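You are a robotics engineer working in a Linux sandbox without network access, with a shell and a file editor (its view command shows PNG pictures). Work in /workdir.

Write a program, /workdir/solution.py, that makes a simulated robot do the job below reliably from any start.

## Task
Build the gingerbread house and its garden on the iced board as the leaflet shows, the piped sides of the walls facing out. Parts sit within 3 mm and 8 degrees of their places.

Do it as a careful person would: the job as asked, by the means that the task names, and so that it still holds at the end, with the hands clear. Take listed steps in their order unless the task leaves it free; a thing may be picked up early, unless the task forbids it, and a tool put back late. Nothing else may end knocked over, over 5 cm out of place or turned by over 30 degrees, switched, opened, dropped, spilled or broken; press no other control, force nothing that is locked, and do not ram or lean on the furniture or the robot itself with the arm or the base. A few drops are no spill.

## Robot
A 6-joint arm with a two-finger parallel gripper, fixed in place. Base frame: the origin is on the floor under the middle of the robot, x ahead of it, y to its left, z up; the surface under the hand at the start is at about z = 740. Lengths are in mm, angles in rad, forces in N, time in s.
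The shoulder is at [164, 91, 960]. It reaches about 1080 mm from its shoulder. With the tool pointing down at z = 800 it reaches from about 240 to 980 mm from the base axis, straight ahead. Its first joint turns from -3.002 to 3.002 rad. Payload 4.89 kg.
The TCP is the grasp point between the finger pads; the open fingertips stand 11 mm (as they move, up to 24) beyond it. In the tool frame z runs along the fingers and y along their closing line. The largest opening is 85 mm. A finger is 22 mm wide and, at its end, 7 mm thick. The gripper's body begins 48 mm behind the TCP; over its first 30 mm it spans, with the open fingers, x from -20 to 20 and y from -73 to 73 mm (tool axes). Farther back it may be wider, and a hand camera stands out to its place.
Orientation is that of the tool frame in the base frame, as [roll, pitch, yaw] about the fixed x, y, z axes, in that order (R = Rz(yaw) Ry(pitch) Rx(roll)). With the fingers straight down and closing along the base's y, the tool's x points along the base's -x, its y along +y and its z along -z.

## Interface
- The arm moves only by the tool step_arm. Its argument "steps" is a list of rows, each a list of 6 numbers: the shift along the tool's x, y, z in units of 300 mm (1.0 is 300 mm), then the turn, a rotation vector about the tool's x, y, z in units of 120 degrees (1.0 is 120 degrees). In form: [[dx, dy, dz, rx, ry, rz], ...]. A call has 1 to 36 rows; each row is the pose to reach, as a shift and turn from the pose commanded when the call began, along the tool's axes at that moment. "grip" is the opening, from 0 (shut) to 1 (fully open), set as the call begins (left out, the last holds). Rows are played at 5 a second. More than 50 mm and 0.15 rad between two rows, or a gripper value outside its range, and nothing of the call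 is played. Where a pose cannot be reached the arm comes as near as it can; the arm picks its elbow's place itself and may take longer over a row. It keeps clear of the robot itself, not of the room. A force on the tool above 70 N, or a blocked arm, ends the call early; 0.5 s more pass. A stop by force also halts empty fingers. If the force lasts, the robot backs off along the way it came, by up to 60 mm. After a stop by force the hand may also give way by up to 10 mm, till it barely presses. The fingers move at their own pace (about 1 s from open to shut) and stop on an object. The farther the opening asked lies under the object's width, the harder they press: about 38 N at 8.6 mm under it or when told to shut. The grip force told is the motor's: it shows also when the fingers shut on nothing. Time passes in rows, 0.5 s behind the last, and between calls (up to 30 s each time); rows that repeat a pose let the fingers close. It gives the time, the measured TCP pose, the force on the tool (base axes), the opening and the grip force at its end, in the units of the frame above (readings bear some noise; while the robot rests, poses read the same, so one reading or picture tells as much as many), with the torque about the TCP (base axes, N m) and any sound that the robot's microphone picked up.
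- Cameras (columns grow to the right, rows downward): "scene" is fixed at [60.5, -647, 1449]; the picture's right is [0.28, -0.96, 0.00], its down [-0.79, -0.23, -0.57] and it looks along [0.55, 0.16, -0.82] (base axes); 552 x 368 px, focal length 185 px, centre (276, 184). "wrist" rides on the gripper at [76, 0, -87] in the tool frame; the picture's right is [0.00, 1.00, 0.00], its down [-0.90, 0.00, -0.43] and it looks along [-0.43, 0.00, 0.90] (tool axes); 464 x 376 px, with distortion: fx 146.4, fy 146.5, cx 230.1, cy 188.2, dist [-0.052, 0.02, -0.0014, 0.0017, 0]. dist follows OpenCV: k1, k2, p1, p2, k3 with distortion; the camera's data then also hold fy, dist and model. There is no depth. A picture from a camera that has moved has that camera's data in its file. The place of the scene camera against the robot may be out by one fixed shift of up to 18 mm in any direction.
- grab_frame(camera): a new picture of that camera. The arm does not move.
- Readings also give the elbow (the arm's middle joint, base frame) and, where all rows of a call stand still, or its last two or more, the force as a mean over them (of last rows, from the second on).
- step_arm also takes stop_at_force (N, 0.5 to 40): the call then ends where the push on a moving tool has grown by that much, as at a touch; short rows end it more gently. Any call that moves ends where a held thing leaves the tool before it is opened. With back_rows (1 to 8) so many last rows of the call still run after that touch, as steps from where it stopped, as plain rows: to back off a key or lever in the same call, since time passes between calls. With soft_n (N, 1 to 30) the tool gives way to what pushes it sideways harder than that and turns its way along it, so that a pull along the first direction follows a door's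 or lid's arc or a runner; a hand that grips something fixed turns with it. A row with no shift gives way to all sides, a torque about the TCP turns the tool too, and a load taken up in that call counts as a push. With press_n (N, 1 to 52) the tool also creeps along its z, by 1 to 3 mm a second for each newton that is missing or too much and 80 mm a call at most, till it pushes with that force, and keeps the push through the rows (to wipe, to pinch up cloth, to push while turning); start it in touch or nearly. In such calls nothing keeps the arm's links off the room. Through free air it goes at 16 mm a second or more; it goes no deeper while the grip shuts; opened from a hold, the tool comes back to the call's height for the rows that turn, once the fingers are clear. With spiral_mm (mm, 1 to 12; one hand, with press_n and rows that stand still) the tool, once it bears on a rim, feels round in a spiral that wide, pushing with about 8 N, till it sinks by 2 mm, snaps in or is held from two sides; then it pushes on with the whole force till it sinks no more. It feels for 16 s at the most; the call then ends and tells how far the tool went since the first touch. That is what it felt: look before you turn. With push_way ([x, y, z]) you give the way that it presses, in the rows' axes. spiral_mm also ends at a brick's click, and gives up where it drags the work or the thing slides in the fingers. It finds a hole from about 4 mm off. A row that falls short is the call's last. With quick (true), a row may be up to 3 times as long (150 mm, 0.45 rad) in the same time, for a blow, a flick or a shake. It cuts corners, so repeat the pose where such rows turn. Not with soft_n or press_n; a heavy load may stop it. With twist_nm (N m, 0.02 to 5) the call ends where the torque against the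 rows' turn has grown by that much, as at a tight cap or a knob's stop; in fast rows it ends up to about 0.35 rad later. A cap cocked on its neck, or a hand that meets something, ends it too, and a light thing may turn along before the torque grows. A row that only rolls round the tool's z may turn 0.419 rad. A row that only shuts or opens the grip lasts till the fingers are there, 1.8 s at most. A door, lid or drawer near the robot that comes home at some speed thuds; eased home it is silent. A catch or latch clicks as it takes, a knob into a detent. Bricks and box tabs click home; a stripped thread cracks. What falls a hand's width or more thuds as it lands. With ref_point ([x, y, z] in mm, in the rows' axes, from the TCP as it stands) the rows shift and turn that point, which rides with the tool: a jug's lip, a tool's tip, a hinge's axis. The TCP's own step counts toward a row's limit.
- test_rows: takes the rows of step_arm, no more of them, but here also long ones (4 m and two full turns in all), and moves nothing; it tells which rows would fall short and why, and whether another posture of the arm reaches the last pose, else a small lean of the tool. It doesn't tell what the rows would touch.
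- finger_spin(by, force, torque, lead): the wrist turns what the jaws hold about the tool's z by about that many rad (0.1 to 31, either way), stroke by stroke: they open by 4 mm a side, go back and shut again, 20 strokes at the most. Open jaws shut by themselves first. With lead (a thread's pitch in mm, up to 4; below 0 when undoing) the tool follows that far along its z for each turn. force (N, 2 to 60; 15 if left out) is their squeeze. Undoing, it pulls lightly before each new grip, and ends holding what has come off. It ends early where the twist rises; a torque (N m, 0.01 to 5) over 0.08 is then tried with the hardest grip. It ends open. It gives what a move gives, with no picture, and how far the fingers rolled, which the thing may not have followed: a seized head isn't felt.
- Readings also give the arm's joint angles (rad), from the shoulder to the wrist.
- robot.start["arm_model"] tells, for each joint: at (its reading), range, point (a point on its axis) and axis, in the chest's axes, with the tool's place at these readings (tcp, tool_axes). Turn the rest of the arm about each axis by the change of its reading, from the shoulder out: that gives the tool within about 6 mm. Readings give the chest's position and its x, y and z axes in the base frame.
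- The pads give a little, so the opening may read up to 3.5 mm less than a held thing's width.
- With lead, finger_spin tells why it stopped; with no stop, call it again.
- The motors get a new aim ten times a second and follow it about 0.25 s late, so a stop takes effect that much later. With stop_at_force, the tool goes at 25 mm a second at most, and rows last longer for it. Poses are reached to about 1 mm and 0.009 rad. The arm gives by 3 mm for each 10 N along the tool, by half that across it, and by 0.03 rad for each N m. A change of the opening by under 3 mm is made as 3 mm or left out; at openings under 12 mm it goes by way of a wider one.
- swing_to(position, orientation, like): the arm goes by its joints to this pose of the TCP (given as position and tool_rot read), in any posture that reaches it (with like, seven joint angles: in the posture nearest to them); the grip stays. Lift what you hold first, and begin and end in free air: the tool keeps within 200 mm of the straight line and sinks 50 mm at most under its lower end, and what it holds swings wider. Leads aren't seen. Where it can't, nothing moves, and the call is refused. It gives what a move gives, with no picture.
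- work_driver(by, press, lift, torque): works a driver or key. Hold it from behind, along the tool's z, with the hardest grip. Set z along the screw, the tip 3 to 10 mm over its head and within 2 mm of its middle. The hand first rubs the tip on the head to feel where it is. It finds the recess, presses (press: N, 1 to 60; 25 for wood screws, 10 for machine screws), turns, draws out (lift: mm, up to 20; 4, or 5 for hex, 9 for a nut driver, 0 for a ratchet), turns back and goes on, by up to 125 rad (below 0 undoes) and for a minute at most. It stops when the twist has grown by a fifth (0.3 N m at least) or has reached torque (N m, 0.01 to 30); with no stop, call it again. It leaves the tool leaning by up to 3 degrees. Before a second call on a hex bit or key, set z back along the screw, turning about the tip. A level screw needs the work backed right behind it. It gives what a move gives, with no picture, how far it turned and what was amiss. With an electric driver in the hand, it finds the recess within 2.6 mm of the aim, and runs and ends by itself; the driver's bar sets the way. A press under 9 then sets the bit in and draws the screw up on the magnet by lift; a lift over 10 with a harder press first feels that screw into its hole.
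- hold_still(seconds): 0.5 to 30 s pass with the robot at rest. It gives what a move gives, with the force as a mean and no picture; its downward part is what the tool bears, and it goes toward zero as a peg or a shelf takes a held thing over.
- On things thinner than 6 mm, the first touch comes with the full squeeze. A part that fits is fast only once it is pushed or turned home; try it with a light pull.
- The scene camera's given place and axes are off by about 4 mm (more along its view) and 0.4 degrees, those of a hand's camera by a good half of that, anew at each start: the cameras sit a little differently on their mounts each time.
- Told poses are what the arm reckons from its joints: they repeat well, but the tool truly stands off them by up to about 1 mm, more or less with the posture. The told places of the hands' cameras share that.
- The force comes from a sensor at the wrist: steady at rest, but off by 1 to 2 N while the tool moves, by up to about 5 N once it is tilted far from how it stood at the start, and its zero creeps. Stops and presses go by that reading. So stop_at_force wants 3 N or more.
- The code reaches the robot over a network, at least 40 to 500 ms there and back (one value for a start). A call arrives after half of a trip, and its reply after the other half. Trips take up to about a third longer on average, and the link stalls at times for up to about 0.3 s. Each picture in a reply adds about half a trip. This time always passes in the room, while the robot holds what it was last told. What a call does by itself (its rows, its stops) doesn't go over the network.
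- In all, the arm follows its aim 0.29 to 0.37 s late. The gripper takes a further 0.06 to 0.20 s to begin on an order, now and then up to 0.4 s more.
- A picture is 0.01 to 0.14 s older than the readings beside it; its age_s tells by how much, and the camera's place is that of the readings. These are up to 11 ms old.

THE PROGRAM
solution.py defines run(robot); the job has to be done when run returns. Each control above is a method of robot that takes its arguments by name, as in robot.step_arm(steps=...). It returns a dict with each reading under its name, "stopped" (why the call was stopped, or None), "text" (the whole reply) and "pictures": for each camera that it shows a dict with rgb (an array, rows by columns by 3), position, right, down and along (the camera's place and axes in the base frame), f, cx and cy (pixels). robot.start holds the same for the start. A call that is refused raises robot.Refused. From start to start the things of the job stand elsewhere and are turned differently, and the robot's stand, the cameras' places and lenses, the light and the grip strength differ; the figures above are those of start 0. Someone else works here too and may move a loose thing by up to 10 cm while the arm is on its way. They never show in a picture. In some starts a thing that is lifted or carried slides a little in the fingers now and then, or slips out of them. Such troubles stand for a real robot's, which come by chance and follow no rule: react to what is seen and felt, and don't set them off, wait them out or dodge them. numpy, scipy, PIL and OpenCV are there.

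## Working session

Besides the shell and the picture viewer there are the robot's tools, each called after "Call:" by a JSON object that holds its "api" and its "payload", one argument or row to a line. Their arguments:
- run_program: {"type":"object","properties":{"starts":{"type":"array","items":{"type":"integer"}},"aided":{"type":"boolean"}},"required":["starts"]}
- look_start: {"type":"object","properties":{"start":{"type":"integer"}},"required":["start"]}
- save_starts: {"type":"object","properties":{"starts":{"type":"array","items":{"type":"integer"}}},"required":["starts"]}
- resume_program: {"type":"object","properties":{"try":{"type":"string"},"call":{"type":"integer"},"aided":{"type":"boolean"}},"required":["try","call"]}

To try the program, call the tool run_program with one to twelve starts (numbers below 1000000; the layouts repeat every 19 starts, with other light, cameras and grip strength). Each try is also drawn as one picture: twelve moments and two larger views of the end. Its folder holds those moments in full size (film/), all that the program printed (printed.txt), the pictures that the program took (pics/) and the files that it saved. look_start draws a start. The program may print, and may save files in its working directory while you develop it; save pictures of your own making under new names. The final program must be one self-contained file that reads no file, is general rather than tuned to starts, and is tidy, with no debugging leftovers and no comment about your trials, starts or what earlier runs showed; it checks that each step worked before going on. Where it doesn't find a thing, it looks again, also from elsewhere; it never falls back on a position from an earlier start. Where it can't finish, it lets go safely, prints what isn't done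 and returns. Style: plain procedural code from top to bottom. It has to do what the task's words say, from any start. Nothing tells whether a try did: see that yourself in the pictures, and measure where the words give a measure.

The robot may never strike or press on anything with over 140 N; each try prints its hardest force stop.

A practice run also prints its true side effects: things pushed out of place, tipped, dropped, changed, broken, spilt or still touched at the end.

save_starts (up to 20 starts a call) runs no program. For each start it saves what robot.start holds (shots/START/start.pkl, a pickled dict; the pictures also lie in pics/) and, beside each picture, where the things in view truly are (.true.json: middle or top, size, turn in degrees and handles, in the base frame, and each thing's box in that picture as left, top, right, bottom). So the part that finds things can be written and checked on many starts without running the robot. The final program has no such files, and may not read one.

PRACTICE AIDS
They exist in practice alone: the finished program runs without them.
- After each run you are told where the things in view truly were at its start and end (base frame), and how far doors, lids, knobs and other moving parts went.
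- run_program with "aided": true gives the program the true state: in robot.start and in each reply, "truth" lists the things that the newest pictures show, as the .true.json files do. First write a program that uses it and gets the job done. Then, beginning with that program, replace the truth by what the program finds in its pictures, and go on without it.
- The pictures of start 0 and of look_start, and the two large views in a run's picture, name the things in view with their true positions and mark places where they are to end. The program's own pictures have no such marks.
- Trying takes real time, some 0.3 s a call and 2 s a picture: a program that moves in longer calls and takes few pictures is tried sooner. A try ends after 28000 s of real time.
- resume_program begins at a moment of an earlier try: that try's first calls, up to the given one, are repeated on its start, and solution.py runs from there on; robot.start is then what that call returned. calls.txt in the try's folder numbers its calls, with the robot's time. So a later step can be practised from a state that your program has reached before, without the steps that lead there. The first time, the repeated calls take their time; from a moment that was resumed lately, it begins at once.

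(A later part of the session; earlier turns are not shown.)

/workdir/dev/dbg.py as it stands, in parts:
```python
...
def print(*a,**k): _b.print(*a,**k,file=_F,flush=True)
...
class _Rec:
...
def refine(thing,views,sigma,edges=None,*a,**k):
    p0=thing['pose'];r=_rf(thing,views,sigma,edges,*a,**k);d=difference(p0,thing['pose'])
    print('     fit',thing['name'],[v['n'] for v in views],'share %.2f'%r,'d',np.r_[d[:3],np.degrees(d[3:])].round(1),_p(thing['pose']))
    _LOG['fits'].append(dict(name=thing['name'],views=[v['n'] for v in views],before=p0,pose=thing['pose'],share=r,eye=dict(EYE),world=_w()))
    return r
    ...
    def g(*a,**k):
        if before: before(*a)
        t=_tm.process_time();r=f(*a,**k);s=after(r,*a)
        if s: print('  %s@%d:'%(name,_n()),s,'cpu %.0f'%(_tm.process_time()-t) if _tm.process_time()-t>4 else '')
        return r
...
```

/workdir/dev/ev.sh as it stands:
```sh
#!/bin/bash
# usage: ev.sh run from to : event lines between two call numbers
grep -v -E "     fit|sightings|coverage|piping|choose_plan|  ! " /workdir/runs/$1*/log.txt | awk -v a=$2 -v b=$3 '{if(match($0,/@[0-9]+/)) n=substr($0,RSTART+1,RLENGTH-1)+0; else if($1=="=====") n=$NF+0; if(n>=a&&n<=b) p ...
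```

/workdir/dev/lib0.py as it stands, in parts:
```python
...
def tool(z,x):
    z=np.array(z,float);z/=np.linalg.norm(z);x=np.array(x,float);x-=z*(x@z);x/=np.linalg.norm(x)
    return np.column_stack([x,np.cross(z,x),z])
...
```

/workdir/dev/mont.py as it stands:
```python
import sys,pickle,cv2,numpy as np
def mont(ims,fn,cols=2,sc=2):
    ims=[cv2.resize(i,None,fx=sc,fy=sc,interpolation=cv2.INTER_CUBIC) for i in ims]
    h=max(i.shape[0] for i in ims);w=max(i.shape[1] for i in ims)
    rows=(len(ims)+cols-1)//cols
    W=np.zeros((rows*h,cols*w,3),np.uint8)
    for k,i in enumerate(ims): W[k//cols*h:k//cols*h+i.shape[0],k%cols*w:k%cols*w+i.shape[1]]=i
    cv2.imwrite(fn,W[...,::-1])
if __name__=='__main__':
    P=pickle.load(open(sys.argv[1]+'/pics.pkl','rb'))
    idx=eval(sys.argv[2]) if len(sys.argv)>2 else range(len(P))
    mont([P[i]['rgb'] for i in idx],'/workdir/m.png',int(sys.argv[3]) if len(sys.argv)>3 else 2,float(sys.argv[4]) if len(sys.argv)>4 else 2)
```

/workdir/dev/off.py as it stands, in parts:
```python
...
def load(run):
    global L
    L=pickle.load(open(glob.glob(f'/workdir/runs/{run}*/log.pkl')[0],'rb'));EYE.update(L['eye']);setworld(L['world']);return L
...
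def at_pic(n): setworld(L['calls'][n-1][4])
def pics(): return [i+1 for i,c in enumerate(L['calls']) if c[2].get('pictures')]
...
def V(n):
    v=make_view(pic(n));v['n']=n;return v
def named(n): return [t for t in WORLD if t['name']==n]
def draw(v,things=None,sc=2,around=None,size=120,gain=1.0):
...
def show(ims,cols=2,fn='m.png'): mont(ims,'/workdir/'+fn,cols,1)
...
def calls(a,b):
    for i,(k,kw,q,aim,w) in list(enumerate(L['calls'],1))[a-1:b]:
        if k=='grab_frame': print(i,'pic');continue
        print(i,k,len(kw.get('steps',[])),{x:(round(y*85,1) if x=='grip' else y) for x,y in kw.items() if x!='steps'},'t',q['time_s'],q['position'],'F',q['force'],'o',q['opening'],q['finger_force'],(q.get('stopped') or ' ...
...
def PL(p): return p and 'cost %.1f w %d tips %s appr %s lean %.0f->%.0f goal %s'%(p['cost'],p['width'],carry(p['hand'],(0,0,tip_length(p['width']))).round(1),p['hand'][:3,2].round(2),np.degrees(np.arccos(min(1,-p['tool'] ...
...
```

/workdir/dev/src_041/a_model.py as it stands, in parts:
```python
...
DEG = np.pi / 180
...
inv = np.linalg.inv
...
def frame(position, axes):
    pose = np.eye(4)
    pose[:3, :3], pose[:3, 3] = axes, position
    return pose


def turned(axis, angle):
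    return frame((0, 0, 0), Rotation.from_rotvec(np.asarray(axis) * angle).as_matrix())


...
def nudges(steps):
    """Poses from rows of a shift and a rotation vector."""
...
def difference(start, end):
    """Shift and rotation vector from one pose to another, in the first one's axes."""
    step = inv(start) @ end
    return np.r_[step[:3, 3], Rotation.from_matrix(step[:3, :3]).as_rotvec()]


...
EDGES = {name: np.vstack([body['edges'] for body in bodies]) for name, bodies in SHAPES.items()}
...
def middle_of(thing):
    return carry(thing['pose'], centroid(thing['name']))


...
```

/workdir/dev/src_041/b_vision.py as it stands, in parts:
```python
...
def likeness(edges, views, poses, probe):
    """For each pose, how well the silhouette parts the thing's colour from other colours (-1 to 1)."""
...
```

Call:
{"api": "run_program", "payload": {
  "starts": [286,289,291,296],
  "aided": true
}}

```text
start 286: the program ran to its end; ended at 2732 s after 1205 calls; force stops 0; side effects: gh lolly1 on the floor; picture: runs/045_start286/film.png
truly, at the start (base frame, mm): iced board middle [469.0, -504.0, 750.0], turned -135.0 degrees; biscuit door middle [597.0, -323.0, 769.0], turned -139.0 degrees; ridge biscuit middle [117.0, -701.0, 762.0], turned -139.0 degrees; biscuit chimney middle [527.0, -285.0, 771.0], turned -87.0 degrees; biscuit wall middle [750.0, -263.0, 777.0], turned -139.0 degrees; doorway gable middle [786.0, -311.0, 789.0], turned -139.0 degrees; roof biscuit middle [680.0, -130.0, 764.0], turned 160.0 degrees; forked tree half middle [684.0, -400.0, 779.0], turned -139.0 degrees; pointed tree half middle [645.0, -355.0, 784.0], turned -139.0 degrees; gingerbread man middle [646.0, -281.0, 778.0], turned -139.0 degrees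; biscuit fence middle [721.0, -215.0, 763.0], turned -139.0 degrees; pink lollipop middle [471.0, -234.0, 746.0], turned 170.0 degrees; biscuit wall middle [186.0, -780.0, 777.0], turned -139.0 degrees; window gable middle [229.0, -822.0, 789.0], turned -139.0 degrees; roof biscuit middle [64.0, -650.0, 764.0], turned -161.0 degrees; forked tree half middle [331.0, -733.0, 779.0], turned -139.0 degrees
truly, at the end (base frame, mm): iced board middle [469.0, -504.0, 750.0], turned -135.0 degrees; biscuit door middle [445.0, -508.0, 775.0], turned 136.0 degrees; ridge biscuit middle [504.0, -539.0, 852.0], turned 135.0 degrees; biscuit chimney middle [504.0, -539.0, 873.0], turned -135.0 degrees; iced snowman middle [368.0, -562.0, 781.0], turned -135.0 degrees; doorway gable middle [476.0, -511.0, 805.0], turned -135.0 degrees; roof biscuit middle [531.0, -512.0, 836.0], turned 135.0 degrees; forked tree half middle [589.0, -470.0, 785.0], turned -136.0 degrees; pointed tree half middle [589.0, -469.0, 800.0], turned 135.0 degrees; gingerbread man middle [489.0, -419.0, 784.0], turned -135.0 degrees; biscuit fence middle [466.0, -366.0, 769.0], turned 45.0 degrees; pink lollipop middle [379.0, -452.0, 775.0], turned 94.0 degrees; biscuit wall middle [477.0, -566.0, 783.0], turned -45.0 degrees; window gable middle [532.0, -567.0, 805.0], turned 45.0 degrees; roof biscuit middle [478.0, -566.0, 836.0], turned 135.0 degrees; forked tree half middle [433.0, -624.0, 785.0], turned -135.0 degrees
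DROP-roof seek-roof DROP-ridg seek-ridg det-ridg DROP-chim seek-chim-NONE DROP-fork seek-fork DROP-man seek-man det-man det-man det-man DROP-man seek-man seek-man DROP-loll seek-loll-NONE det-loll seek-loll-NONE FAIL-loll DROP-fenc seek-fenc det-fenc seek-loll-NONE FAIL-loll seek-loll-NONE FAIL-loll | Not in place: lollipop
calls 1205 real 3600 cpu 600

start 289: the program ran to its end; ended at 2038 s after 806 calls; force stops 0; side effects: none; picture: runs/045_start289/film.png
truly, at the start (base frame, mm): iced board middle [457.0, -425.0, 750.0], turned -133.0 degrees; ridge biscuit middle [128.0, -626.0, 762.0], turned -133.0 degrees; biscuit chimney middle [536.0, -157.0, 771.0], turned 32.0 degrees; iced snowman middle [271.0, -548.0, 775.0], turned -133.0 degrees; biscuit wall middle [771.0, -133.0, 777.0], turned -133.0 degrees; doorway gable middle [811.0, -178.0, 789.0], turned -133.0 degrees; roof biscuit middle [624.0, -52.0, 764.0], turned 97.0 degrees; forked tree half middle [720.0, -277.0, 779.0], turned -133.0 degrees; pointed tree half middle [676.0, -236.0, 784.0], turned -133.0 degrees; gingerbread man middle [669.0, -162.0, 778.0], turned -133.0 degrees; biscuit fence middle [737.0, -88.0, 763.0], turned -133.0 degrees; biscuit wall middle [204.0, -698.0, 777.0], turned -133.0 degrees; window gable middle [251.0, -736.0, 789.0], turned -133.0 degrees; roof biscuit middle [72.0, -560.0, 764.0], turned 68.0 degrees; forked tree half middle [344.0, -638.0, 779.0], turned -133.0 degrees; pointed tree half middle [300.0, -597.0, 784.0], turned -133.0 degrees
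truly, at the end (base frame, mm): iced board middle [457.0, -425.0, 750.0], turned -133.0 degrees; biscuit door middle [434.0, -428.0, 775.0], turned 137.0 degrees; ridge biscuit middle [494.0, -458.0, 851.0], turned -43.0 degrees; biscuit chimney middle [493.0, -459.0, 872.0], turned 47.0 degrees; iced snowman middle [358.0, -485.0, 781.0], turned -133.0 degrees; biscuit wall middle [519.0, -431.0, 783.0], turned 137.0 degrees; doorway gable middle [463.0, -431.0, 805.0], turned -133.0 degrees; roof biscuit middle [519.0, -432.0, 836.0], turned 137.0 degrees; forked tree half middle [575.0, -386.0, 785.0], turned -133.0 degrees; pointed tree half middle [576.0, -385.0, 800.0], turned 137.0 degrees; gingerbread man middle [476.0, -339.0, 784.0], turned -133.0 degrees; biscuit fence middle [449.0, -286.0, 769.0], turned -133.0 degrees; pink lollipop middle [366.0, -375.0, 775.0], turned -20.0 degrees; biscuit wall middle [467.0, -486.0, 783.0], turned -44.0 degrees; window gable middle [522.0, -486.0, 805.0], turned 47.0 degrees; roof biscuit middle [468.0, -487.0, 836.0], turned 137.0 degrees
DROP-wind seek-wind det-wind DROP-door seek-door det-door det-door DROP-chim seek-chim DROP-poin seek-poin det-poin DROP-snow seek-snow det-snow DROP-loll seek-loll DROP-loll seek-loll str | The house and its garden are built.
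calls 806 real 2765 cpu 456

start 291: the program ran to its end; ended at 3034 s after 1304 calls; force stops 0; side effects: none; picture: runs/045_start291/film.png
truly, at the start (base frame, mm): iced board middle [469.0, -363.0, 750.0], turned -135.0 degrees; biscuit door middle [639.0, -161.0, 769.0], turned -126.0 degrees; ridge biscuit middle [120.0, -563.0, 762.0], turned -133.0 degrees; biscuit chimney middle [855.0, -179.0, 751.0], turned 152.0 degrees; iced snowman middle [262.0, -482.0, 775.0], turned -133.0 degrees; biscuit wall middle [775.0, -68.0, 777.0], turned -126.0 degrees; doorway gable middle [820.0, -107.0, 789.0], turned -126.0 degrees; roof biscuit middle [641.0, 45.0, 764.0], turned 1.0 degrees; forked tree half middle [741.0, -216.0, 779.0], turned -126.0 degrees; pointed tree half middle [693.0, -181.0, 784.0], turned -126.0 degrees; gingerbread man middle [677.0, -108.0, 778.0], turned -126.0 degrees; biscuit fence middle [736.0, -27.0, 763.0], turned -126.0 degrees; pink lollipop middle [546.0, -21.0, 746.0], turned -46.0 degrees; biscuit wall middle [198.0, -634.0, 777.0], turned -133.0 degrees; window gable middle [245.0, -671.0, 789.0], turned -133.0 degrees; roof biscuit middle [78.0, -524.0, 764.0], turned -133.0 degrees
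truly, at the end (base frame, mm): iced board middle [469.0, -363.0, 750.0], turned -135.0 degrees; biscuit door middle [446.0, -366.0, 775.0], turned -45.0 degrees; ridge biscuit middle [505.0, -399.0, 851.0], turned 135.0 degrees; biscuit chimney middle [505.0, -399.0, 872.0], turned -135.0 degrees; iced snowman middle [368.0, -421.0, 781.0], turned -135.0 degrees; biscuit wall middle [531.0, -371.0, 783.0], turned 135.0 degrees; doorway gable middle [476.0, -370.0, 805.0], turned -135.0 degrees; roof biscuit middle [531.0, -372.0, 836.0], turned -45.0 degrees; forked tree half middle [589.0, -328.0, 785.0], turned -134.0 degrees; pointed tree half middle [534.0, -131.0, 757.0], turned 143.0 degrees; gingerbread man middle [677.0, -108.0, 778.0], turned -126.0 degrees; biscuit fence middle [736.0, -27.0, 763.0], turned -126.0 degrees; pink lollipop middle [546.0, -21.0, 746.0], turned -46.0 degrees; biscuit wall middle [478.0, -425.0, 783.0], turned -45.0 degrees; window gable middle [533.0, -427.0, 805.0], turned 45.0 degrees; roof biscuit middle [478.0, -425.0, 836.0], turned -45.0 degrees
g det-chim DROP-poin seek-poin det-poin det-poin det-poin nopeck-poin det-poin room-poin drag-poin det-poin nopeck-poin DROP-poin seek-poin det-poin nopeck-poin det-poin nopeck-poin det-poin room-poin drag-poin det-poin nopeck-poin det-poin room-poin drag-poin det-poin det-poin nopeck-poin FAIL-poin | Not in place: pointed tree, snowman, man, man, lollipop, lollipop, fence, fence
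calls 1305 real 3976 cpu 484

start 296: the program ran to its end; ended at 3088 s after 1301 calls; force stops 0; side effects: none; picture: runs/045_start296/film.png
truly, at the start (base frame, mm): iced board middle [513.0, -407.0, 750.0], turned -131.0 degrees; biscuit door middle [634.0, -212.0, 769.0], turned -133.0 degrees; ridge biscuit middle [170.0, -621.0, 762.0], turned -131.0 degrees; biscuit chimney middle [535.0, -140.0, 771.0], turned -44.0 degrees; iced snowman middle [310.0, -538.0, 775.0], turned -131.0 degrees; biscuit wall middle [780.0, -137.0, 777.0], turned -133.0 degrees; doorway gable middle [820.0, -182.0, 789.0], turned -133.0 degrees; roof biscuit middle [651.0, -71.0, 764.0], turned 39.0 degrees; forked tree half middle [728.0, -280.0, 779.0], turned -133.0 degrees; pointed tree half middle [684.0, -239.0, 784.0], turned -133.0 degrees; gingerbread man middle [678.0, -165.0, 778.0], turned -133.0 degrees; biscuit fence middle [747.0, -92.0, 763.0], turned -133.0 degrees; pink lollipop middle [525.0, -88.0, 746.0], turned -41.0 degrees; biscuit wall middle [249.0, -690.0, 777.0], turned -131.0 degrees; window gable middle [298.0, -726.0, 789.0], turned -131.0 degrees; roof biscuit middle [133.0, -527.0, 764.0], turned 138.0 degrees
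truly, at the end (base frame, mm): iced board middle [513.0, -407.0, 750.0], turned -131.0 degrees; biscuit door middle [489.0, -413.0, 775.0], turned 139.0 degrees; ridge biscuit middle [170.0, -621.0, 762.0], turned -131.0 degrees; biscuit chimney middle [535.0, -141.0, 771.0], turned -44.0 degrees; iced snowman middle [358.0, -512.0, 742.0], turned -151.0 degrees; biscuit wall middle [575.0, -412.0, 783.0], turned 139.0 degrees; doorway gable middle [519.0, -414.0, 805.0], turned -131.0 degrees; roof biscuit middle [651.0, -72.0, 764.0], turned 39.0 degrees; forked tree half middle [630.0, -364.0, 785.0], turned -131.0 degrees; pointed tree half middle [733.0, -317.0, 756.0], turned 50.0 degrees; gingerbread man middle [679.0, -166.0, 778.0], turned -133.0 degrees; biscuit fence middle [747.0, -93.0, 763.0], turned -133.0 degrees; biscuit wall middle [525.0, -469.0, 783.0], turned -41.0 degrees; window gable middle [469.0, -780.0, 780.0], turned 122.0 degrees; roof biscuit middle [133.0, -527.0, 764.0], turned 138.0 degrees; forked tree half middle [486.0, -530.0, 785.0], turned -130.0 degrees
oin DROP-poin seek-poin det-poin miss-poin det-poin miss-poin amiss[10] FAIL-poin miss-fork miss-fork det-fork DROP-snow seek-snow det-snow det-snow DROP-snow seek-snow det-snow DROP-snow seek-snow det-snow DROP-snow seek-snow NOPLAN-snow room-snow drag-snow-NONE NOPLAN-snow room-snow drag-snow-NONE | Not in place: window gable, roof, roof, ridge, chimney, pointed tree, snowman, man, man, lollipop, l
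calls 1302 real 4316 cpu 1065
```

```bash
cd /workdir; for s in 291 296; do tail -1 runs/045_start$s/log.txt | cut -c1-1500; grep -n "=====" runs/045_start$s/log.txt | awk '{printf "%s %s %s | ",$2,$3,$4}'; echo; done; dev/ev.sh 045_start291 780 1100 150 | grep -v -E "review|sink" | head -70
```

```text
EVENTS DROP-wind seek-wind det-wind DROP-door seek-door DROP-door seek-door det-door det-door det-door DROP-roof seek-roof DROP-ridg seek-ridg det-ridg det-ridg det-chim DROP-poin seek-poin det-poin det-poin det-poin nopeck-poin det-poin room-poin drag-poin det-poin nopeck-poin DROP-poin seek-poin det-poin nopeck-poin det-poin nopeck-poin det-poin room-poin drag-poin det-poin nopeck-poin det-poin room-poin drag-poin det-poin det-poin nopeck-poin FAIL-poin
wall 48  | wall 69  | window gable 88 | window gable 120 | doorway gable 165 | doorway gable 197 | door 222  | door 254  | roof 360  | roof 379  | roof 406  | ridge 425  | ridge 458  | chimney 539  | forked tree 576 | forked tree 595 | pointed tree 614 | pointed tree 633 | pointed tree 665 | pointed tree 910 | snowman 1290  | 
EVENTS DROP-wall seek-wall det-wall DROP-wind seek-wind-NONE seek-wind-NONE FAIL-wind DROP-door seek-door unconf-wall amiss[1] DROP-door seek-door unconf-wall amiss[0] det-wall det-wall det-wall det-wall det-door DROP-poin seek-poin det-poin DROP-poin seek-poin det-poin det-poin DROP-poin seek-poin NOPLAN-poin room-poin aside-man det-poin det-poin det-poin DROP-poin seek-poin det-poin miss-poin det-poin miss-poin amiss[10] FAIL-poin miss-fork miss-fork det-fork DROP-snow seek-snow det-snow det-snow DROP-snow seek-snow det-snow DROP-snow seek-snow det-snow DROP-snow seek-snow NOPLAN-snow room-snow drag-snow-NONE NOPLAN-snow room-snow drag-snow-NONE
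wall 47  | wall 66  | wall 98  | window gable 143 | window gable 204 | doorway gable 236 | wall 281  | wall 329  | wall 415  | doorway gable 460 | door 527  | forked tree 546 | forked tree 565 | pointed tree 584 | pointed tree 616 | pointed tree 669 | pointed tree 726 | pointed tree 901 | pointed tree 933 | forked tree 993 | snowman 1064  | snowman 1099  | snowman 1176  | snowman 1224  | snowman 1272  | 
 peck@783: nopeck-poin 
 examine@802: pointed tree (558,-97,757 143/90) None
 room-poin
 choose_drag@810: (541,-121,784 60/180) [37 645 0. ] True 
 drag@815: drag-poin 
 examine@823: pointed tree (560,-92,757 -35/90) None
 plan@831 cost 16 w 35 tool (527,-140,769 55/128) goal (120,-565,744 -132/0.0) [10]
 take@835: 34 force 13 
 peck@881: nopeck-poin 
 DROP-poin (527,-139,791 55/131)
 examine@902: pointed tree (562,-93,757 142/90) None
 seek@902: seek-poin
===== pointed tree 910
 examine@918: pointed tree (562,-93,757 142/90) None
 plan@918 cost 15 w 35 tool (526,-139,769 52/128) goal (776,-67,744 -125/0.0) [10]
 take@922: 33 force 14 
 peck@968: nopeck-poin 
 examine@989: pointed tree (561,-93,757 142/90) None
 plan@997 cost 16 w 35 tool (527,-138,771 52/135) goal (246,-671,744 -132/0.0) [10]
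 take@1001: 34 force 12 
 peck@1045: nopeck-poin 
 examine@1062: pointed tree (560,-94,757 142/90) None
 room-poin
 choose_drag@1070: (542,-117,784 -120/180) [37 645 0. ] True 
 drag@1075: drag-poin 
 examine@1083: pointed tree (561,-93,757 -36/90) None
 plan@1091 cost 17 w 35 tool (527,-140,769 54/128) goal (197,-635,744 48/0.0) [10]
 take@1095: 34 force 13 
```

```bash
cd /workdir && dev/ev.sh 045_start291 660 785 150 | grep -v -E "review" | head -30; cat > /tmp/b.py <<'EOF'
exec(open('dev/off.py').read())
load('045_start291')
p=[p for p in L['plans'] if p['n']==918][0]; print(PL(p['plan']), p['plan']['rough'])
calls(919,934)
ims=[]
for n in [k for k in pics() if 918<k<=930]+[k for k in pics() if 997<k<=1010]:
    at_pic(n); v=V(n); t=min(named('pointed tree'),key=lambda t:np.linalg.norm(t['pose'][:3,3]-p['pose'][:3,3])); 
    ims.append(draw(v,[],1))
show(ims,3)
EOF
python /tmp/b.py; grep -n -A12 "plan@918" runs/045_start291/log.txt | cut -c1-200
```

```text
===== pointed tree 665
 examine@673: pointed tree (644,-269,749 172/75) None
 plan@673 cost 10 w 35 tool (646,-311,782 85/160) goal (557,-96,757 144/90) []
 take@678: 34 force 13 
 sink@693: -0.9 xy [-0.1 -0. ] 
 examine@703: pointed tree (643,-268,745 175/64) None
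 plan@711 cost 16 w 60 tool (644,-267,764 -93/154) goal (557,-96,757 144/90) []
 take@716: 57 force 8.8 
 sink@723: -0.2 xy [-0. -0.1] 
 examine@733: pointed tree (558,-96,757 144/90) None
 plan@733 cost 11 w 35 tool (525,-142,768 54/128) goal (821,-105,744 -125/0.0) [10]
 take@737: 34 force 12 
 sink@747: 5.3 xy [-0.2 -0.4] 
 peck@783: nopeck-poin 
cost 15.3 w 35 tips [ 0.   1.8 39.6] appr [ 0.    0.62 -0.79] lean 52->38 goal (776.3,-67.5,744.0 yaw -125.3 tilt 0.0) 1
919 step_arm 34 {'grip': np.float64(44.0)} t 2185.7 [507.8, -164.4, 794.2] F [1.1, 4.3, 0.3] o 45.2 0.1 
920 step_arm 10 {'stop_at_force': 5} t 2188.6 [527.3, -139.8, 770.1] F [0.8, 4.0, 0.6] o 45.2 0.1 
921 pic
922 step_arm 3 {'grip': np.float64(29.2)} t 2191.1 [527.3, -139.9, 770.1] F [1.1, 4.3, 0.2] o 33.7 14.4 
923 step_arm 2 {} t 2192.4 [527.1, -139.6, 785.4] F [1.4, 3.9, 0.0] o 33.7 14.6 
924 step_arm 27 {} t 2198.8 [765.2, -60.1, 847.8] F [-1.2, -0.1, 1.5] o 33.7 14.3 
925 pic
926 step_arm 7 {} t 2201.7 [765.1, -61.6, 851.4] F [-0.3, 0.3, 1.8] o 33.7 14.7 
927 pic
928 step_arm 7 {} t 2204.8 [765.3, -61.7, 853.6] F [-1.1, 0.3, 1.6] o 33.7 14.9 
929 pic
930 step_arm 7 {'stop_at_force': 5} t 2207.7 [766.2, -62.5, 830.0] F [-0.8, 0.4, 1.7] o 33.7 14.6 
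931 step_arm 18 {'stop_at_force': 4} t 2211.4 [766.7, -62.4, 814.9] F [-0.9, 0.7, 1.6] o 33.7 15.4 stopped in row 14: the force on the tool changed b
932 step_arm 8 {'stop_at_force': 4} t 2213.0 [766.9, -62.4, 814.8] F [-0.3, 1.1, 1.8] o 33.7 15.0 stopped in row 4: the force on the tool changed by
933 step_arm 2 {} t 2214.3 [765.6, -62.8, 817.4] F [-1.0, 0.4, 1.2] o 33.7 14.7 
934 step_arm 7 {'stop_at_force': 4} t 2216.2 [765.9, -62.7, 814.7] F [-0.9, 0.5, 1.4] o 33.7 14.4 stopped in row 6: the force on the tool changed by
1188:  choose_plan@918: det-poin cpu 4
1189:  plan@918 cost 15.3 w 35 tool (526.8,-139.4,769.5 yaw 52.5 tilt 128.0) -> (766.1,-60.3,802.0 yaw 144.7 tilt 142.0) goal (776.3,-67.5,744.0 yaw -125.3 tilt 0.0) [10.0]
1190-     fit pointed tree [921] share 0.72 d [ 0.  -1.3  0.7 -2.8  0.2  0.1] (561.7,-94.0,758.3 yaw 142.3 tilt 92.8)
1191-  take@922: opening 33.7 force 14.4 
1192-     fit pointed tree [925] share 0.56 d [ 0.3  3.6 -1.9  4.4 -0.9  0.6] (777.6,-69.2,788.4 yaw -124.9 tilt 1.7)
1193-     fit blue rack [925] share 0.78 d [ 1.1 -0.3  0.   0.  -0.   0. ] (698.8,-81.3,740.0 yaw -125.3 tilt 0.0)
1194-     fit pointed tree [927] share 0.64 d [-0.1  2.5 -1.5  3.  -0.  -0. ] (776.1,-69.0,789.4 yaw -125.3 tilt 0.2)
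1195-     fit blue rack [927] share 0.82 d [ 0.  -0.2  0.   0.  -0.  -0.1] (698.6,-81.2,740.0 yaw -125.3 tilt 0.0)
1196-     fit pointed tree [929] share 0.65 d [-0.1 -3.5 -0.5 -4.7 -0.1 -0. ] (774.7,-67.7,790.3 yaw -125.3 tilt 1.3)
1197-     fit blue rack [929] share 0.84 d [-0.   0.1  0.   0.  -0.   0. ] (698.7,-81.2,740.0 yaw -125.3 tilt 0.0)
1198-  sink@932: 6.5 xy [0.7 0.1] 
1199-  peck@968: nopeck-poin 
1200-     fit pointed tree [973] share 0.68 d [-0.  -6.3  2.  -3.9 -0.5 -0.1] (557.8,-97.2,816.6 yaw 143.0 tilt 108.8)
1201-     fit blue rack [973] share 0.73 d [-0.1  0.1  0.   0.  -0.  -0.1] (698.9,-81.2,740.0 yaw -125.4 tilt 0.0)
```

View /workdir/m.png

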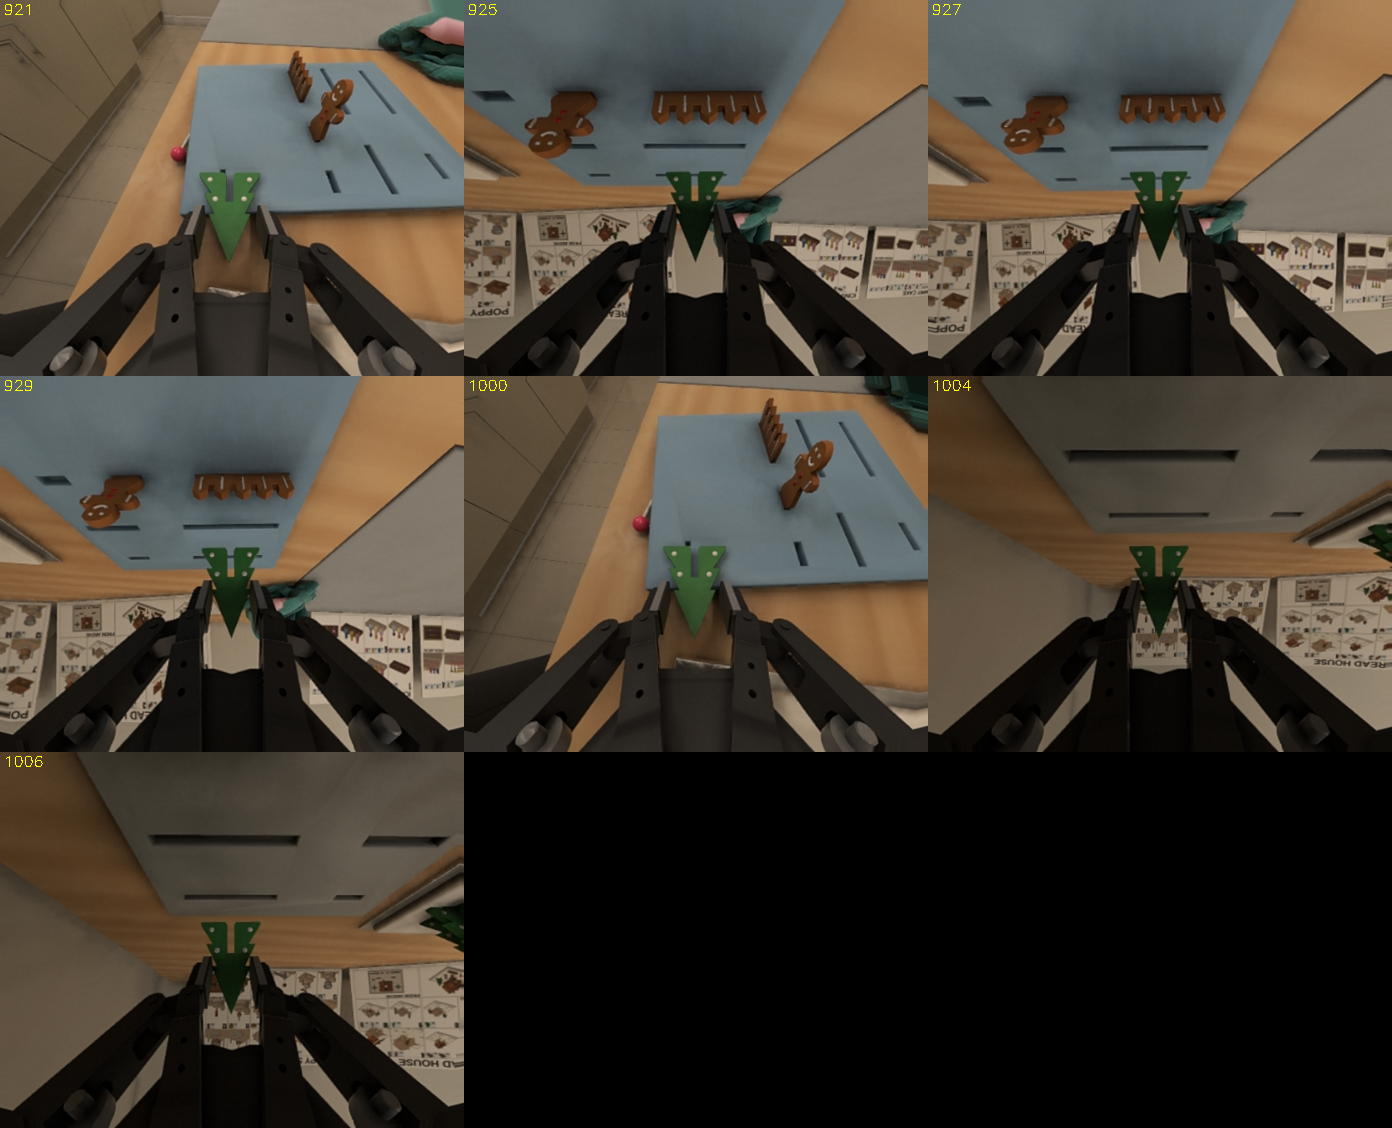

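```bash
cd /workdir && cat > /tmp/b.py <<'EOF'
exec(open('dev/off.py').read())
load('045_start291')
for n0,a,b in ((733,744,783),(918,930,968),(997,1006,1045)):
    p=[p for p in L['plans'] if p['n']==n0][0]['plan']; tool=p['goal']@p['hand']; g=p['goal']
    out=[]
    for i in range(a,b+1):
        k,kw,q,_,_=L['calls'][i-1]
        if k=='step_arm' and kw.get('stop_at_force')==4:
            d=g[:3,:3].T@(np.array(q['position'])-tool[:3,3]); out.append('%.1f:%.1f'%(d[1],d[2]))
    print(n0,PL(p)); print(' '.join(out))
ims=[]
for n in (921,925,929,[k for k in pics() if k>968][0]):
    at_pic(n); v=V(n)
    im=cv2.resize(np.clip(v['rgb'][150:280,180:280]*1.6,0,255).astype(np.uint8),None,fx=4,fy=4,interpolation=cv2.INTER_CUBIC)
    im[::40,::4]=(255,255,0); ims.append(im)
show(ims,4)
EOF
python /tmp/b.py
```

```text
733 cost 11.7 w 35 tips [ 0.   2.8 38.5] appr [ 0.    0.62 -0.79] lean 52->38 goal (821.6,-105.9,744.0 yaw -125.5 tilt 0.0)
3.2:13.5 3.0:13.5 2.4:13.5 3.7:13.2 1.4:13.1 4.5:13.1 1.0:13.0 5.3:12.8 0.8:12.7 6.5:12.1 1.1:12.1 7.6:11.5 1.7:11.2 9.8:10.9 2.3:10.6 11.3:10.4 2.0:10.0 12.7:9.6 1.7:9.2 12.6:9.1
918 cost 15.3 w 35 tips [ 0.   1.8 39.6] appr [ 0.    0.62 -0.79] lean 52->38 goal (776.3,-67.5,744.0 yaw -125.3 tilt 0.0)
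1.7:12.9 1.9:12.8 1.2:12.7 3.0:12.3 1.1:12.4 4.2:12.2 0.5:12.0 5.2:11.9 0.8:11.9 6.5:11.6 0.9:11.4 7.7:11.4 0.6:10.9 8.6:10.8 0.5:10.6 10.3:10.2 1.3:9.7 11.5:9.3 0.7:9.0 12.3:8.5
997 cost 16.9 w 35 tips [ 0.   2.1 39.9] appr [ 0.    0.71 -0.71] lean 45->45 goal (246.0,-671.6,744.0 yaw -132.3 tilt 0.0)
1.6:13.1 1.6:13.0 1.2:13.0 2.1:13.0 0.3:12.9 3.2:12.7 -0.1:12.8 3.9:12.7 -0.4:12.8 4.9:12.5 -0.9:12.3 5.1:12.2 -1.2:12.1 5.8:12.0 -1.7:11.9 7.7:11.5 -1.2:11.6 8.4:11.3 -1.8:11.3 9.8:10.5
```

View /workdir/m.png

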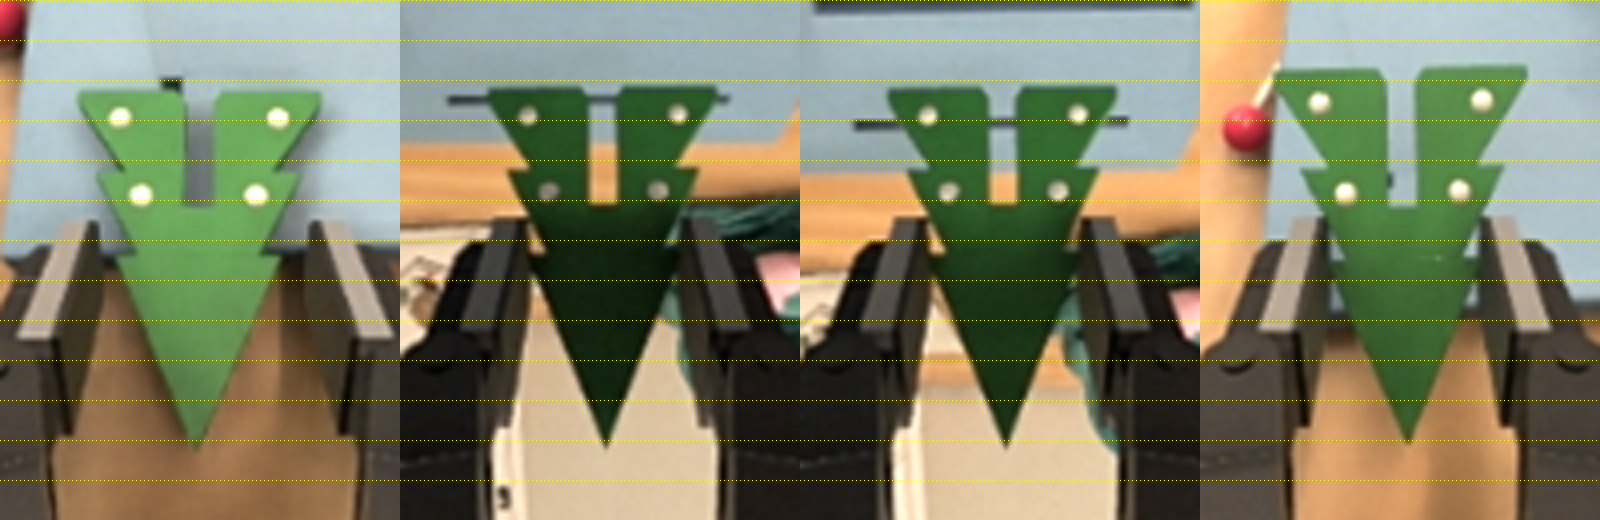

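```bash
cd /workdir && cat > /tmp/b.py <<'EOF'
exec(open('dev/off.py').read())
load('045_start291')
p=[p for p in L['plans'] if p['n']==918][0]['plan']; g=p['goal']; tool=g@p['hand']
for i in (931,932,934,950): print(i,L['calls'][i-1][2]['stopped'])
for i in range(930,946):
    k,kw,q,aim,_=L['calls'][i-1]; nxt=L['calls'][i][3]
    pose=frame(q['position'],Rotation.from_euler('xyz',q['tool_rot']).as_matrix())
    end=aim@nudges(np.array(kw['steps'][-1])*([300]*3+[120*DEG]*3))[0]
    f=lambda T:(g[:3,:3].T@(T[:3,3]-tool[:3,3])).round(1)
    print(i,len(kw['steps']),'target',f(end),'meas',f(pose),'aim after',f(nxt),'rot',np.degrees(difference(nxt,pose)[3:]).round(2),q['stopped'] and q['stopped'][:18])
EOF
python /tmp/b.py
```

```text
931 stopped in row 14: the force on the tool changed by as much as was asked; the commanded pose now lies on the row's line, as far along as the tool got
932 stopped in row 4: the force on the tool changed by as much as was asked; the commanded pose now lies on the row's line, as far along as the tool got
934 stopped in row 6: the force on the tool changed by as much as was asked; the commanded pose now lies on the row's line, as far along as the tool got
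950 stopped in row 6: the force on the tool changed by as much as was asked; the commanded pose now lies on the row's line, as far along as the tool got
930 7 target [ 1.8  1.4 28.4] meas [ 1.8  1.4 28. ] aim after [ 1.8  1.4 28.3] rot [-0.12  0.01  0.31] None
931 18 target [1.8 1.4 5.4] meas [ 1.4  1.7 12.9] aim after [ 1.8  1.4 12.9] rot [-0.12  0.01  0.31] stopped in row 14:
932 8 target [1.8 1.4 5.4] meas [ 1.3  1.9 12.8] aim after [ 1.8  1.4 12.8] rot [-0.18  0.01  0.21] stopped in row 4: 
933 2 target [ 2.1  0.8 15.8] meas [ 2.3  1.  15.4] aim after [ 2.1  0.8 15.8] rot [-0.12  0.01  0.31] None
934 7 target [2.1 0.8 9.3] meas [ 2.1  1.2 12.7] aim after [ 2.1  0.8 12.7] rot [-0.18  0.01  0.21] stopped in row 6: 
935 2 target [ 2.2  2.3 15.8] meas [ 2.   2.6 15.6] aim after [ 2.2  2.3 15.8] rot [-0.12  0.01  0.31] None
936 7 target [2.2 2.3 9.3] meas [ 1.9  3.  12.3] aim after [ 2.2  2.3 12.3] rot [-0.12  0.01  0.31] stopped in row 6: 
937 2 target [ 1.9  0.2 15.6] meas [ 1.5  0.7 15.3] aim after [ 1.9  0.2 15.6] rot [-0.12  0.01  0.31] None
938 7 target [1.9 0.2 9.1] meas [ 1.4  1.1 12.4] aim after [ 1.9  0.2 12.4] rot [-0.12  0.01  0.31] stopped in row 6: 
939 2 target [ 1.5  2.9 15.6] meas [ 1.   3.9 15.2] aim after [ 1.5  2.9 15.6] rot [-0.18  0.01  0.21] None
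940 7 target [1.5 2.9 9.1] meas [ 1.1  4.2 12.2] aim after [ 1.5  2.9 12.2] rot [-0.12  0.01  0.31] stopped in row 6: 
941 2 target [ 1.4 -0.4 15.5] meas [ 1.3  1.4 15. ] aim after [ 1.4 -0.4 15.5] rot [-0.12  0.01  0.31] None
942 7 target [ 1.4 -0.4  9. ] meas [ 0.7  0.5 12. ] aim after [ 1.4 -0.4 12. ] rot [-0.12  0.01  0.31] stopped in row 6: 
943 2 target [ 1.7  3.5 15.3] meas [ 1.   4.6 15.5] aim after [ 1.7  3.5 15.3] rot [-0.18  0.01  0.21] None
944 7 target [1.7 3.5 8.8] meas [ 1.   5.2 11.9] aim after [ 1.7  3.5 11.9] rot [-0.12  0.01  0.31] stopped in row 6: 
945 2 target [ 2.1 -1.  15.2] meas [ 1.6  0.2 15.1] aim after [ 2.1 -1.  15.2] rot [-0.12  0.01  0.31] None
```

```bash
cd /workdir && cat > /tmp/b.py <<'EOF'
exec(open('dev/off.py').read())
load('045_start291')
def tp(n):
    q=[c[2] for c in L['calls'][:n] if c[0]=='step_arm'][-1]; return frame(q['position'],Rotation.from_euler('xyz',q['tool_rot']).as_matrix())
for n0,b in ((733,747),(918,932),(997,1010)):
    p=[p for p in L['plans'] if p['n']==n0][0]['plan']
    for f in L['fits']:
        if f['name']=='pointed tree' and len(f['views'])==1 and n0<f['views'][0]<b:
            n=f['views'][0]; d=difference(inv(p['hand']),inv(tp(n))@f['pose']); print(n0,n,'%.2f'%f['share'],d[:3].round(1),np.degrees(d[3:]).round(1))
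# landscape
p=[p for p in L['plans'] if p['n']==918][0]['plan']; ims=[]
for n in (921,925,929):
    at_pic(n); v=V(n); t=min(named('pointed tree'),key=lambda t:np.linalg.norm(t['pose'][:3,3]-[561,-93,757])) if n==921 else [t for t in named('pointed tree') if not t['base']][0]
    for a in (-6,0,6,12,18):
        t['pose']=tp(n)@inv(p['hand'])@p['pinch']@turned(Y,a*DEG)@inv(p['pinch'])
        lk=likeness(EDGES[t['name']],[v],t['pose'][None],3)[0]
        s=refine(t,[v],np.array([2,1,2,.03,.2,.03]),reaches=(4,3,2,1.5,1.5),pivot=p['pinch'])
        d=difference(inv(p['hand']),inv(tp(n))@t['pose']); print(n,a,'lk %.2f share %.2f'%(lk,s),d[:3].round(1),np.degrees(d[3:]).round(1))
    ims.append(draw(v,[t],4,middle_of(t),120,1.6))
show(ims,3)
EOF
python /tmp/b.py
```

```text
733 736 0.71 [-0.3 -1.7  0.7] [-2.   0.5  1.1]
733 740 0.55 [ 0.1  2.1 -1.7] [2.4 0.1 1.4]
733 742 0.66 [-0.   5.8 -3.7] [6.6 0.  1.4]
733 744 0.64 [-0.1  7.5 -4.4] [ 8.5 -0.1  1.4]
918 921 0.72 [ 0.6 -0.5  0.8] [-2.6  0.2  0.2]
918 925 0.56 [ 0.3  3.  -1.4] [ 1.7 -0.7  0.7]
918 927 0.64 [ 0.2  5.6 -2.8] [ 4.7 -0.7  0.7]
918 929 0.65 [ 0.1  6.6 -3.4] [ 6.  -0.8  0.7]
997 1000 0.75 [-0.4 -1.4  0.8] [-2.9 -0.4 -0.1]
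997 1004 0.59 [-0.1  5.4 -1.7] [ 5.6 -0.6 -0.1]
997 1006 0.66 [-0.1  7.1 -2.2] [ 7.5 -0.5  0.1]
921 -6 lk 0.55 share 0.68 [ 0.5 -1.1  1.1] [-2.3 -0.  -0.2]
921 0 lk 0.72 share 0.68 [ 0.5 -1.2  1.3] [-1.8 -0.1 -0.1]
921 6 lk 0.76 share 0.68 [ 0.5 -1.4  1.4] [-1.6  0.2  0.1]
921 12 lk 0.56 share 0.71 [ 0.5 -1.1  1.2] [-1.7  0.2  0.2]
921 18 lk 0.45 share 0.73 [ 0.5 -0.7  0.9] [-1.7  0.2  0.3]
925 -6 lk 0.23 share 0.59 [ 0.4  3.  -1.3] [ 3.4 -1.   0.3]
925 0 lk 0.44 share 0.60 [ 0.3  2.3 -0.9] [ 2.8 -0.8  0.5]
925 6 lk 0.45 share 0.59 [ 0.3  3.4 -1.5] [ 4.3 -0.7  0.6]
925 12 lk 0.13 share 0.57 [ 0.4  4.2 -2. ] [ 5.2 -1.   0.3]
925 18 lk 0.13 share 0.20 [ 0.1 15.   3. ] [20.9 -0.5  0.5]
929 -6 lk 0.32 share 0.65 [ 0.1  5.5 -2.7] [ 6.9 -0.5  0.8]
929 0 lk 0.49 share 0.65 [ 0.1  5.6 -2.8] [ 7.  -0.6  0.8]
929 6 lk 0.52 share 0.67 [ 0.1  5.8 -2.9] [ 7.1 -0.6  0.7]
929 12 lk 0.23 share 0.67 [ 0.2  5.8 -2.9] [ 7.1 -0.7  0.6]
929 18 lk 0.26 share 0.30 [-0.1 15.7  2.8] [22.2 -0.5  0.5]
```

View /workdir/m.png

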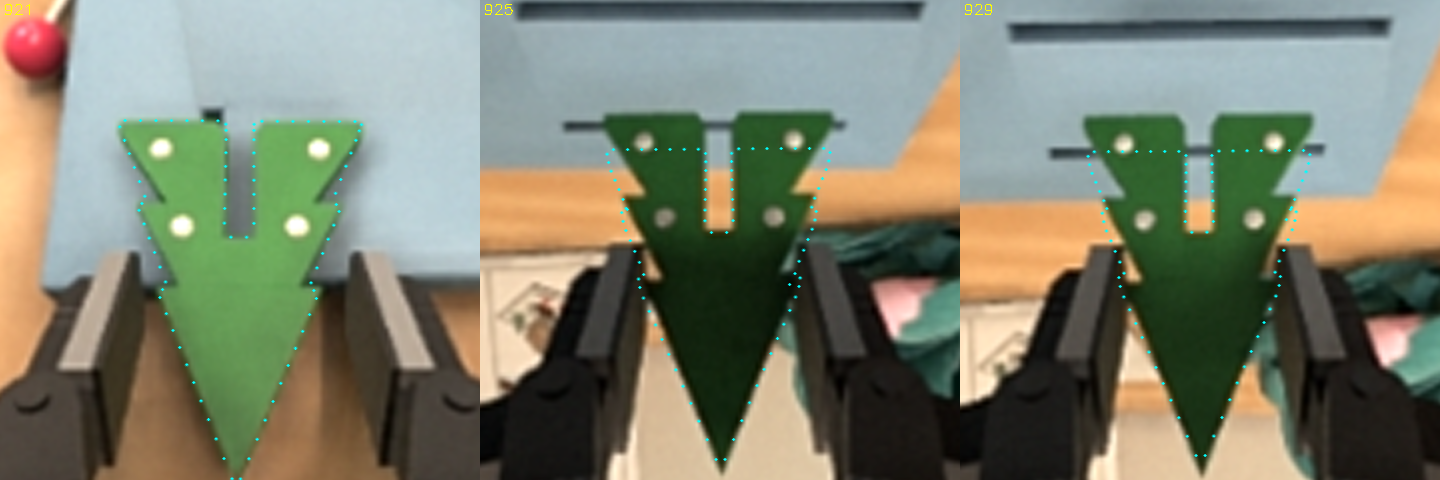

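```bash
cd /workdir && cat > /tmp/b.py <<'EOF'
exec(open('dev/off.py').read())
load('045_start291')
for i in (921,922,924,925,929,930,932,940,968):
    q=L['calls'][i-1][2]; print(i,[ (t['centre'],t['yaw'],t.get('tilt'),t.get('size')) for t in q.get('truth',[]) if 'pointed' in t['name']], len(q.get('truth',[])))
for i in (930,931,932,934,936,938,940,950,960,968): q=L['calls'][i-1][2]; print(i,q['force'],q['torque'],q['opening'],q['finger_force'])
EOF
python /tmp/b.py; grep -h -E "nopeck|peck@" runs/0[34]*/log.txt | awk '{print $2}' | sort | uniq -c; grep -c "det-poin" runs/0[34]*/log.txt | grep -v ":0"
```

```text
921 [([537.0, -124.0, 757.0], 142.0, 90, [60.0, 6.0, 80.0])] 16
922 [([538.0, -124.0, 758.0], 143.0, 90, [60.0, 6.0, 80.0])] 16
924 [([775.0, -67.0, 829.0], -125.0, 0, [60.0, 6.0, 80.0])] 16
925 [([775.0, -67.0, 829.0], -125.0, 0, [60.0, 6.0, 80.0])] 16
929 [([773.0, -67.0, 833.0], -126.0, 7, [60.0, 6.0, 80.0])] 16
930 [([773.0, -68.0, 809.0], -126.0, 9, [60.0, 6.0, 80.0])] 16
932 [([774.0, -68.0, 794.0], -126.0, 10, [60.0, 6.0, 80.0])] 16
940 [([776.0, -69.0, 794.0], -126.0, 13, [60.0, 6.0, 80.0])] 16
968 [([783.0, -73.0, 791.0], -126.0, 28, [60.0, 6.0, 80.0])] 16
930 [-0.8, 0.4, 1.7] [0.02, -0.02, 0.02] 33.7 14.6
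931 [-0.9, 0.7, 1.6] [0.0, -0.04, 0.01] 33.7 15.4
932 [-0.3, 1.1, 1.8] [-0.08, -0.02, -0.02] 33.7 15.0
934 [-0.9, 0.5, 1.4] [0.01, -0.07, 0.02] 33.7 14.4
936 [-0.7, 0.5, 1.7] [-0.02, -0.09, 0.01] 33.7 14.6
938 [-0.3, 0.4, 1.1] [0.01, -0.04, 0.01] 33.7 14.3
940 [-0.6, 0.7, 1.9] [-0.06, -0.1, -0.02] 33.7 14.5
950 [-0.2, 0.5, 1.8] [0.0, 0.04, -0.01] 33.7 14.4
960 [-0.5, 0.6, 1.7] [0.04, -0.02, 0.01] 33.7 14.8
968 [-0.2, 0.5, 4.7] [-0.06, -0.02, -0.02] 34.0 14.0
      1 DROP-door
      1 DROP-loll
      1 DROP-wall
      4 DROP-wind
      3 nopeck-door
      1 nopeck-fork
      4 nopeck-loll
      8 nopeck-poin
     18 ok
runs/033_start249/log.txt:3
runs/033_start254/log.txt:5
runs/036_start266/log.txt:2
runs/036_start267/log.txt:53
runs/037_start266/log.txt:8
runs/039_start267/log.txt:10
runs/039_start274/log.txt:4
runs/040_start274/log.txt:5
runs/042_start269/log.txt:10
runs/042_start274/log.txt:2
runs/045_start289/log.txt:2
runs/045_start291/log.txt:13
runs/045_start296/log.txt:9
```

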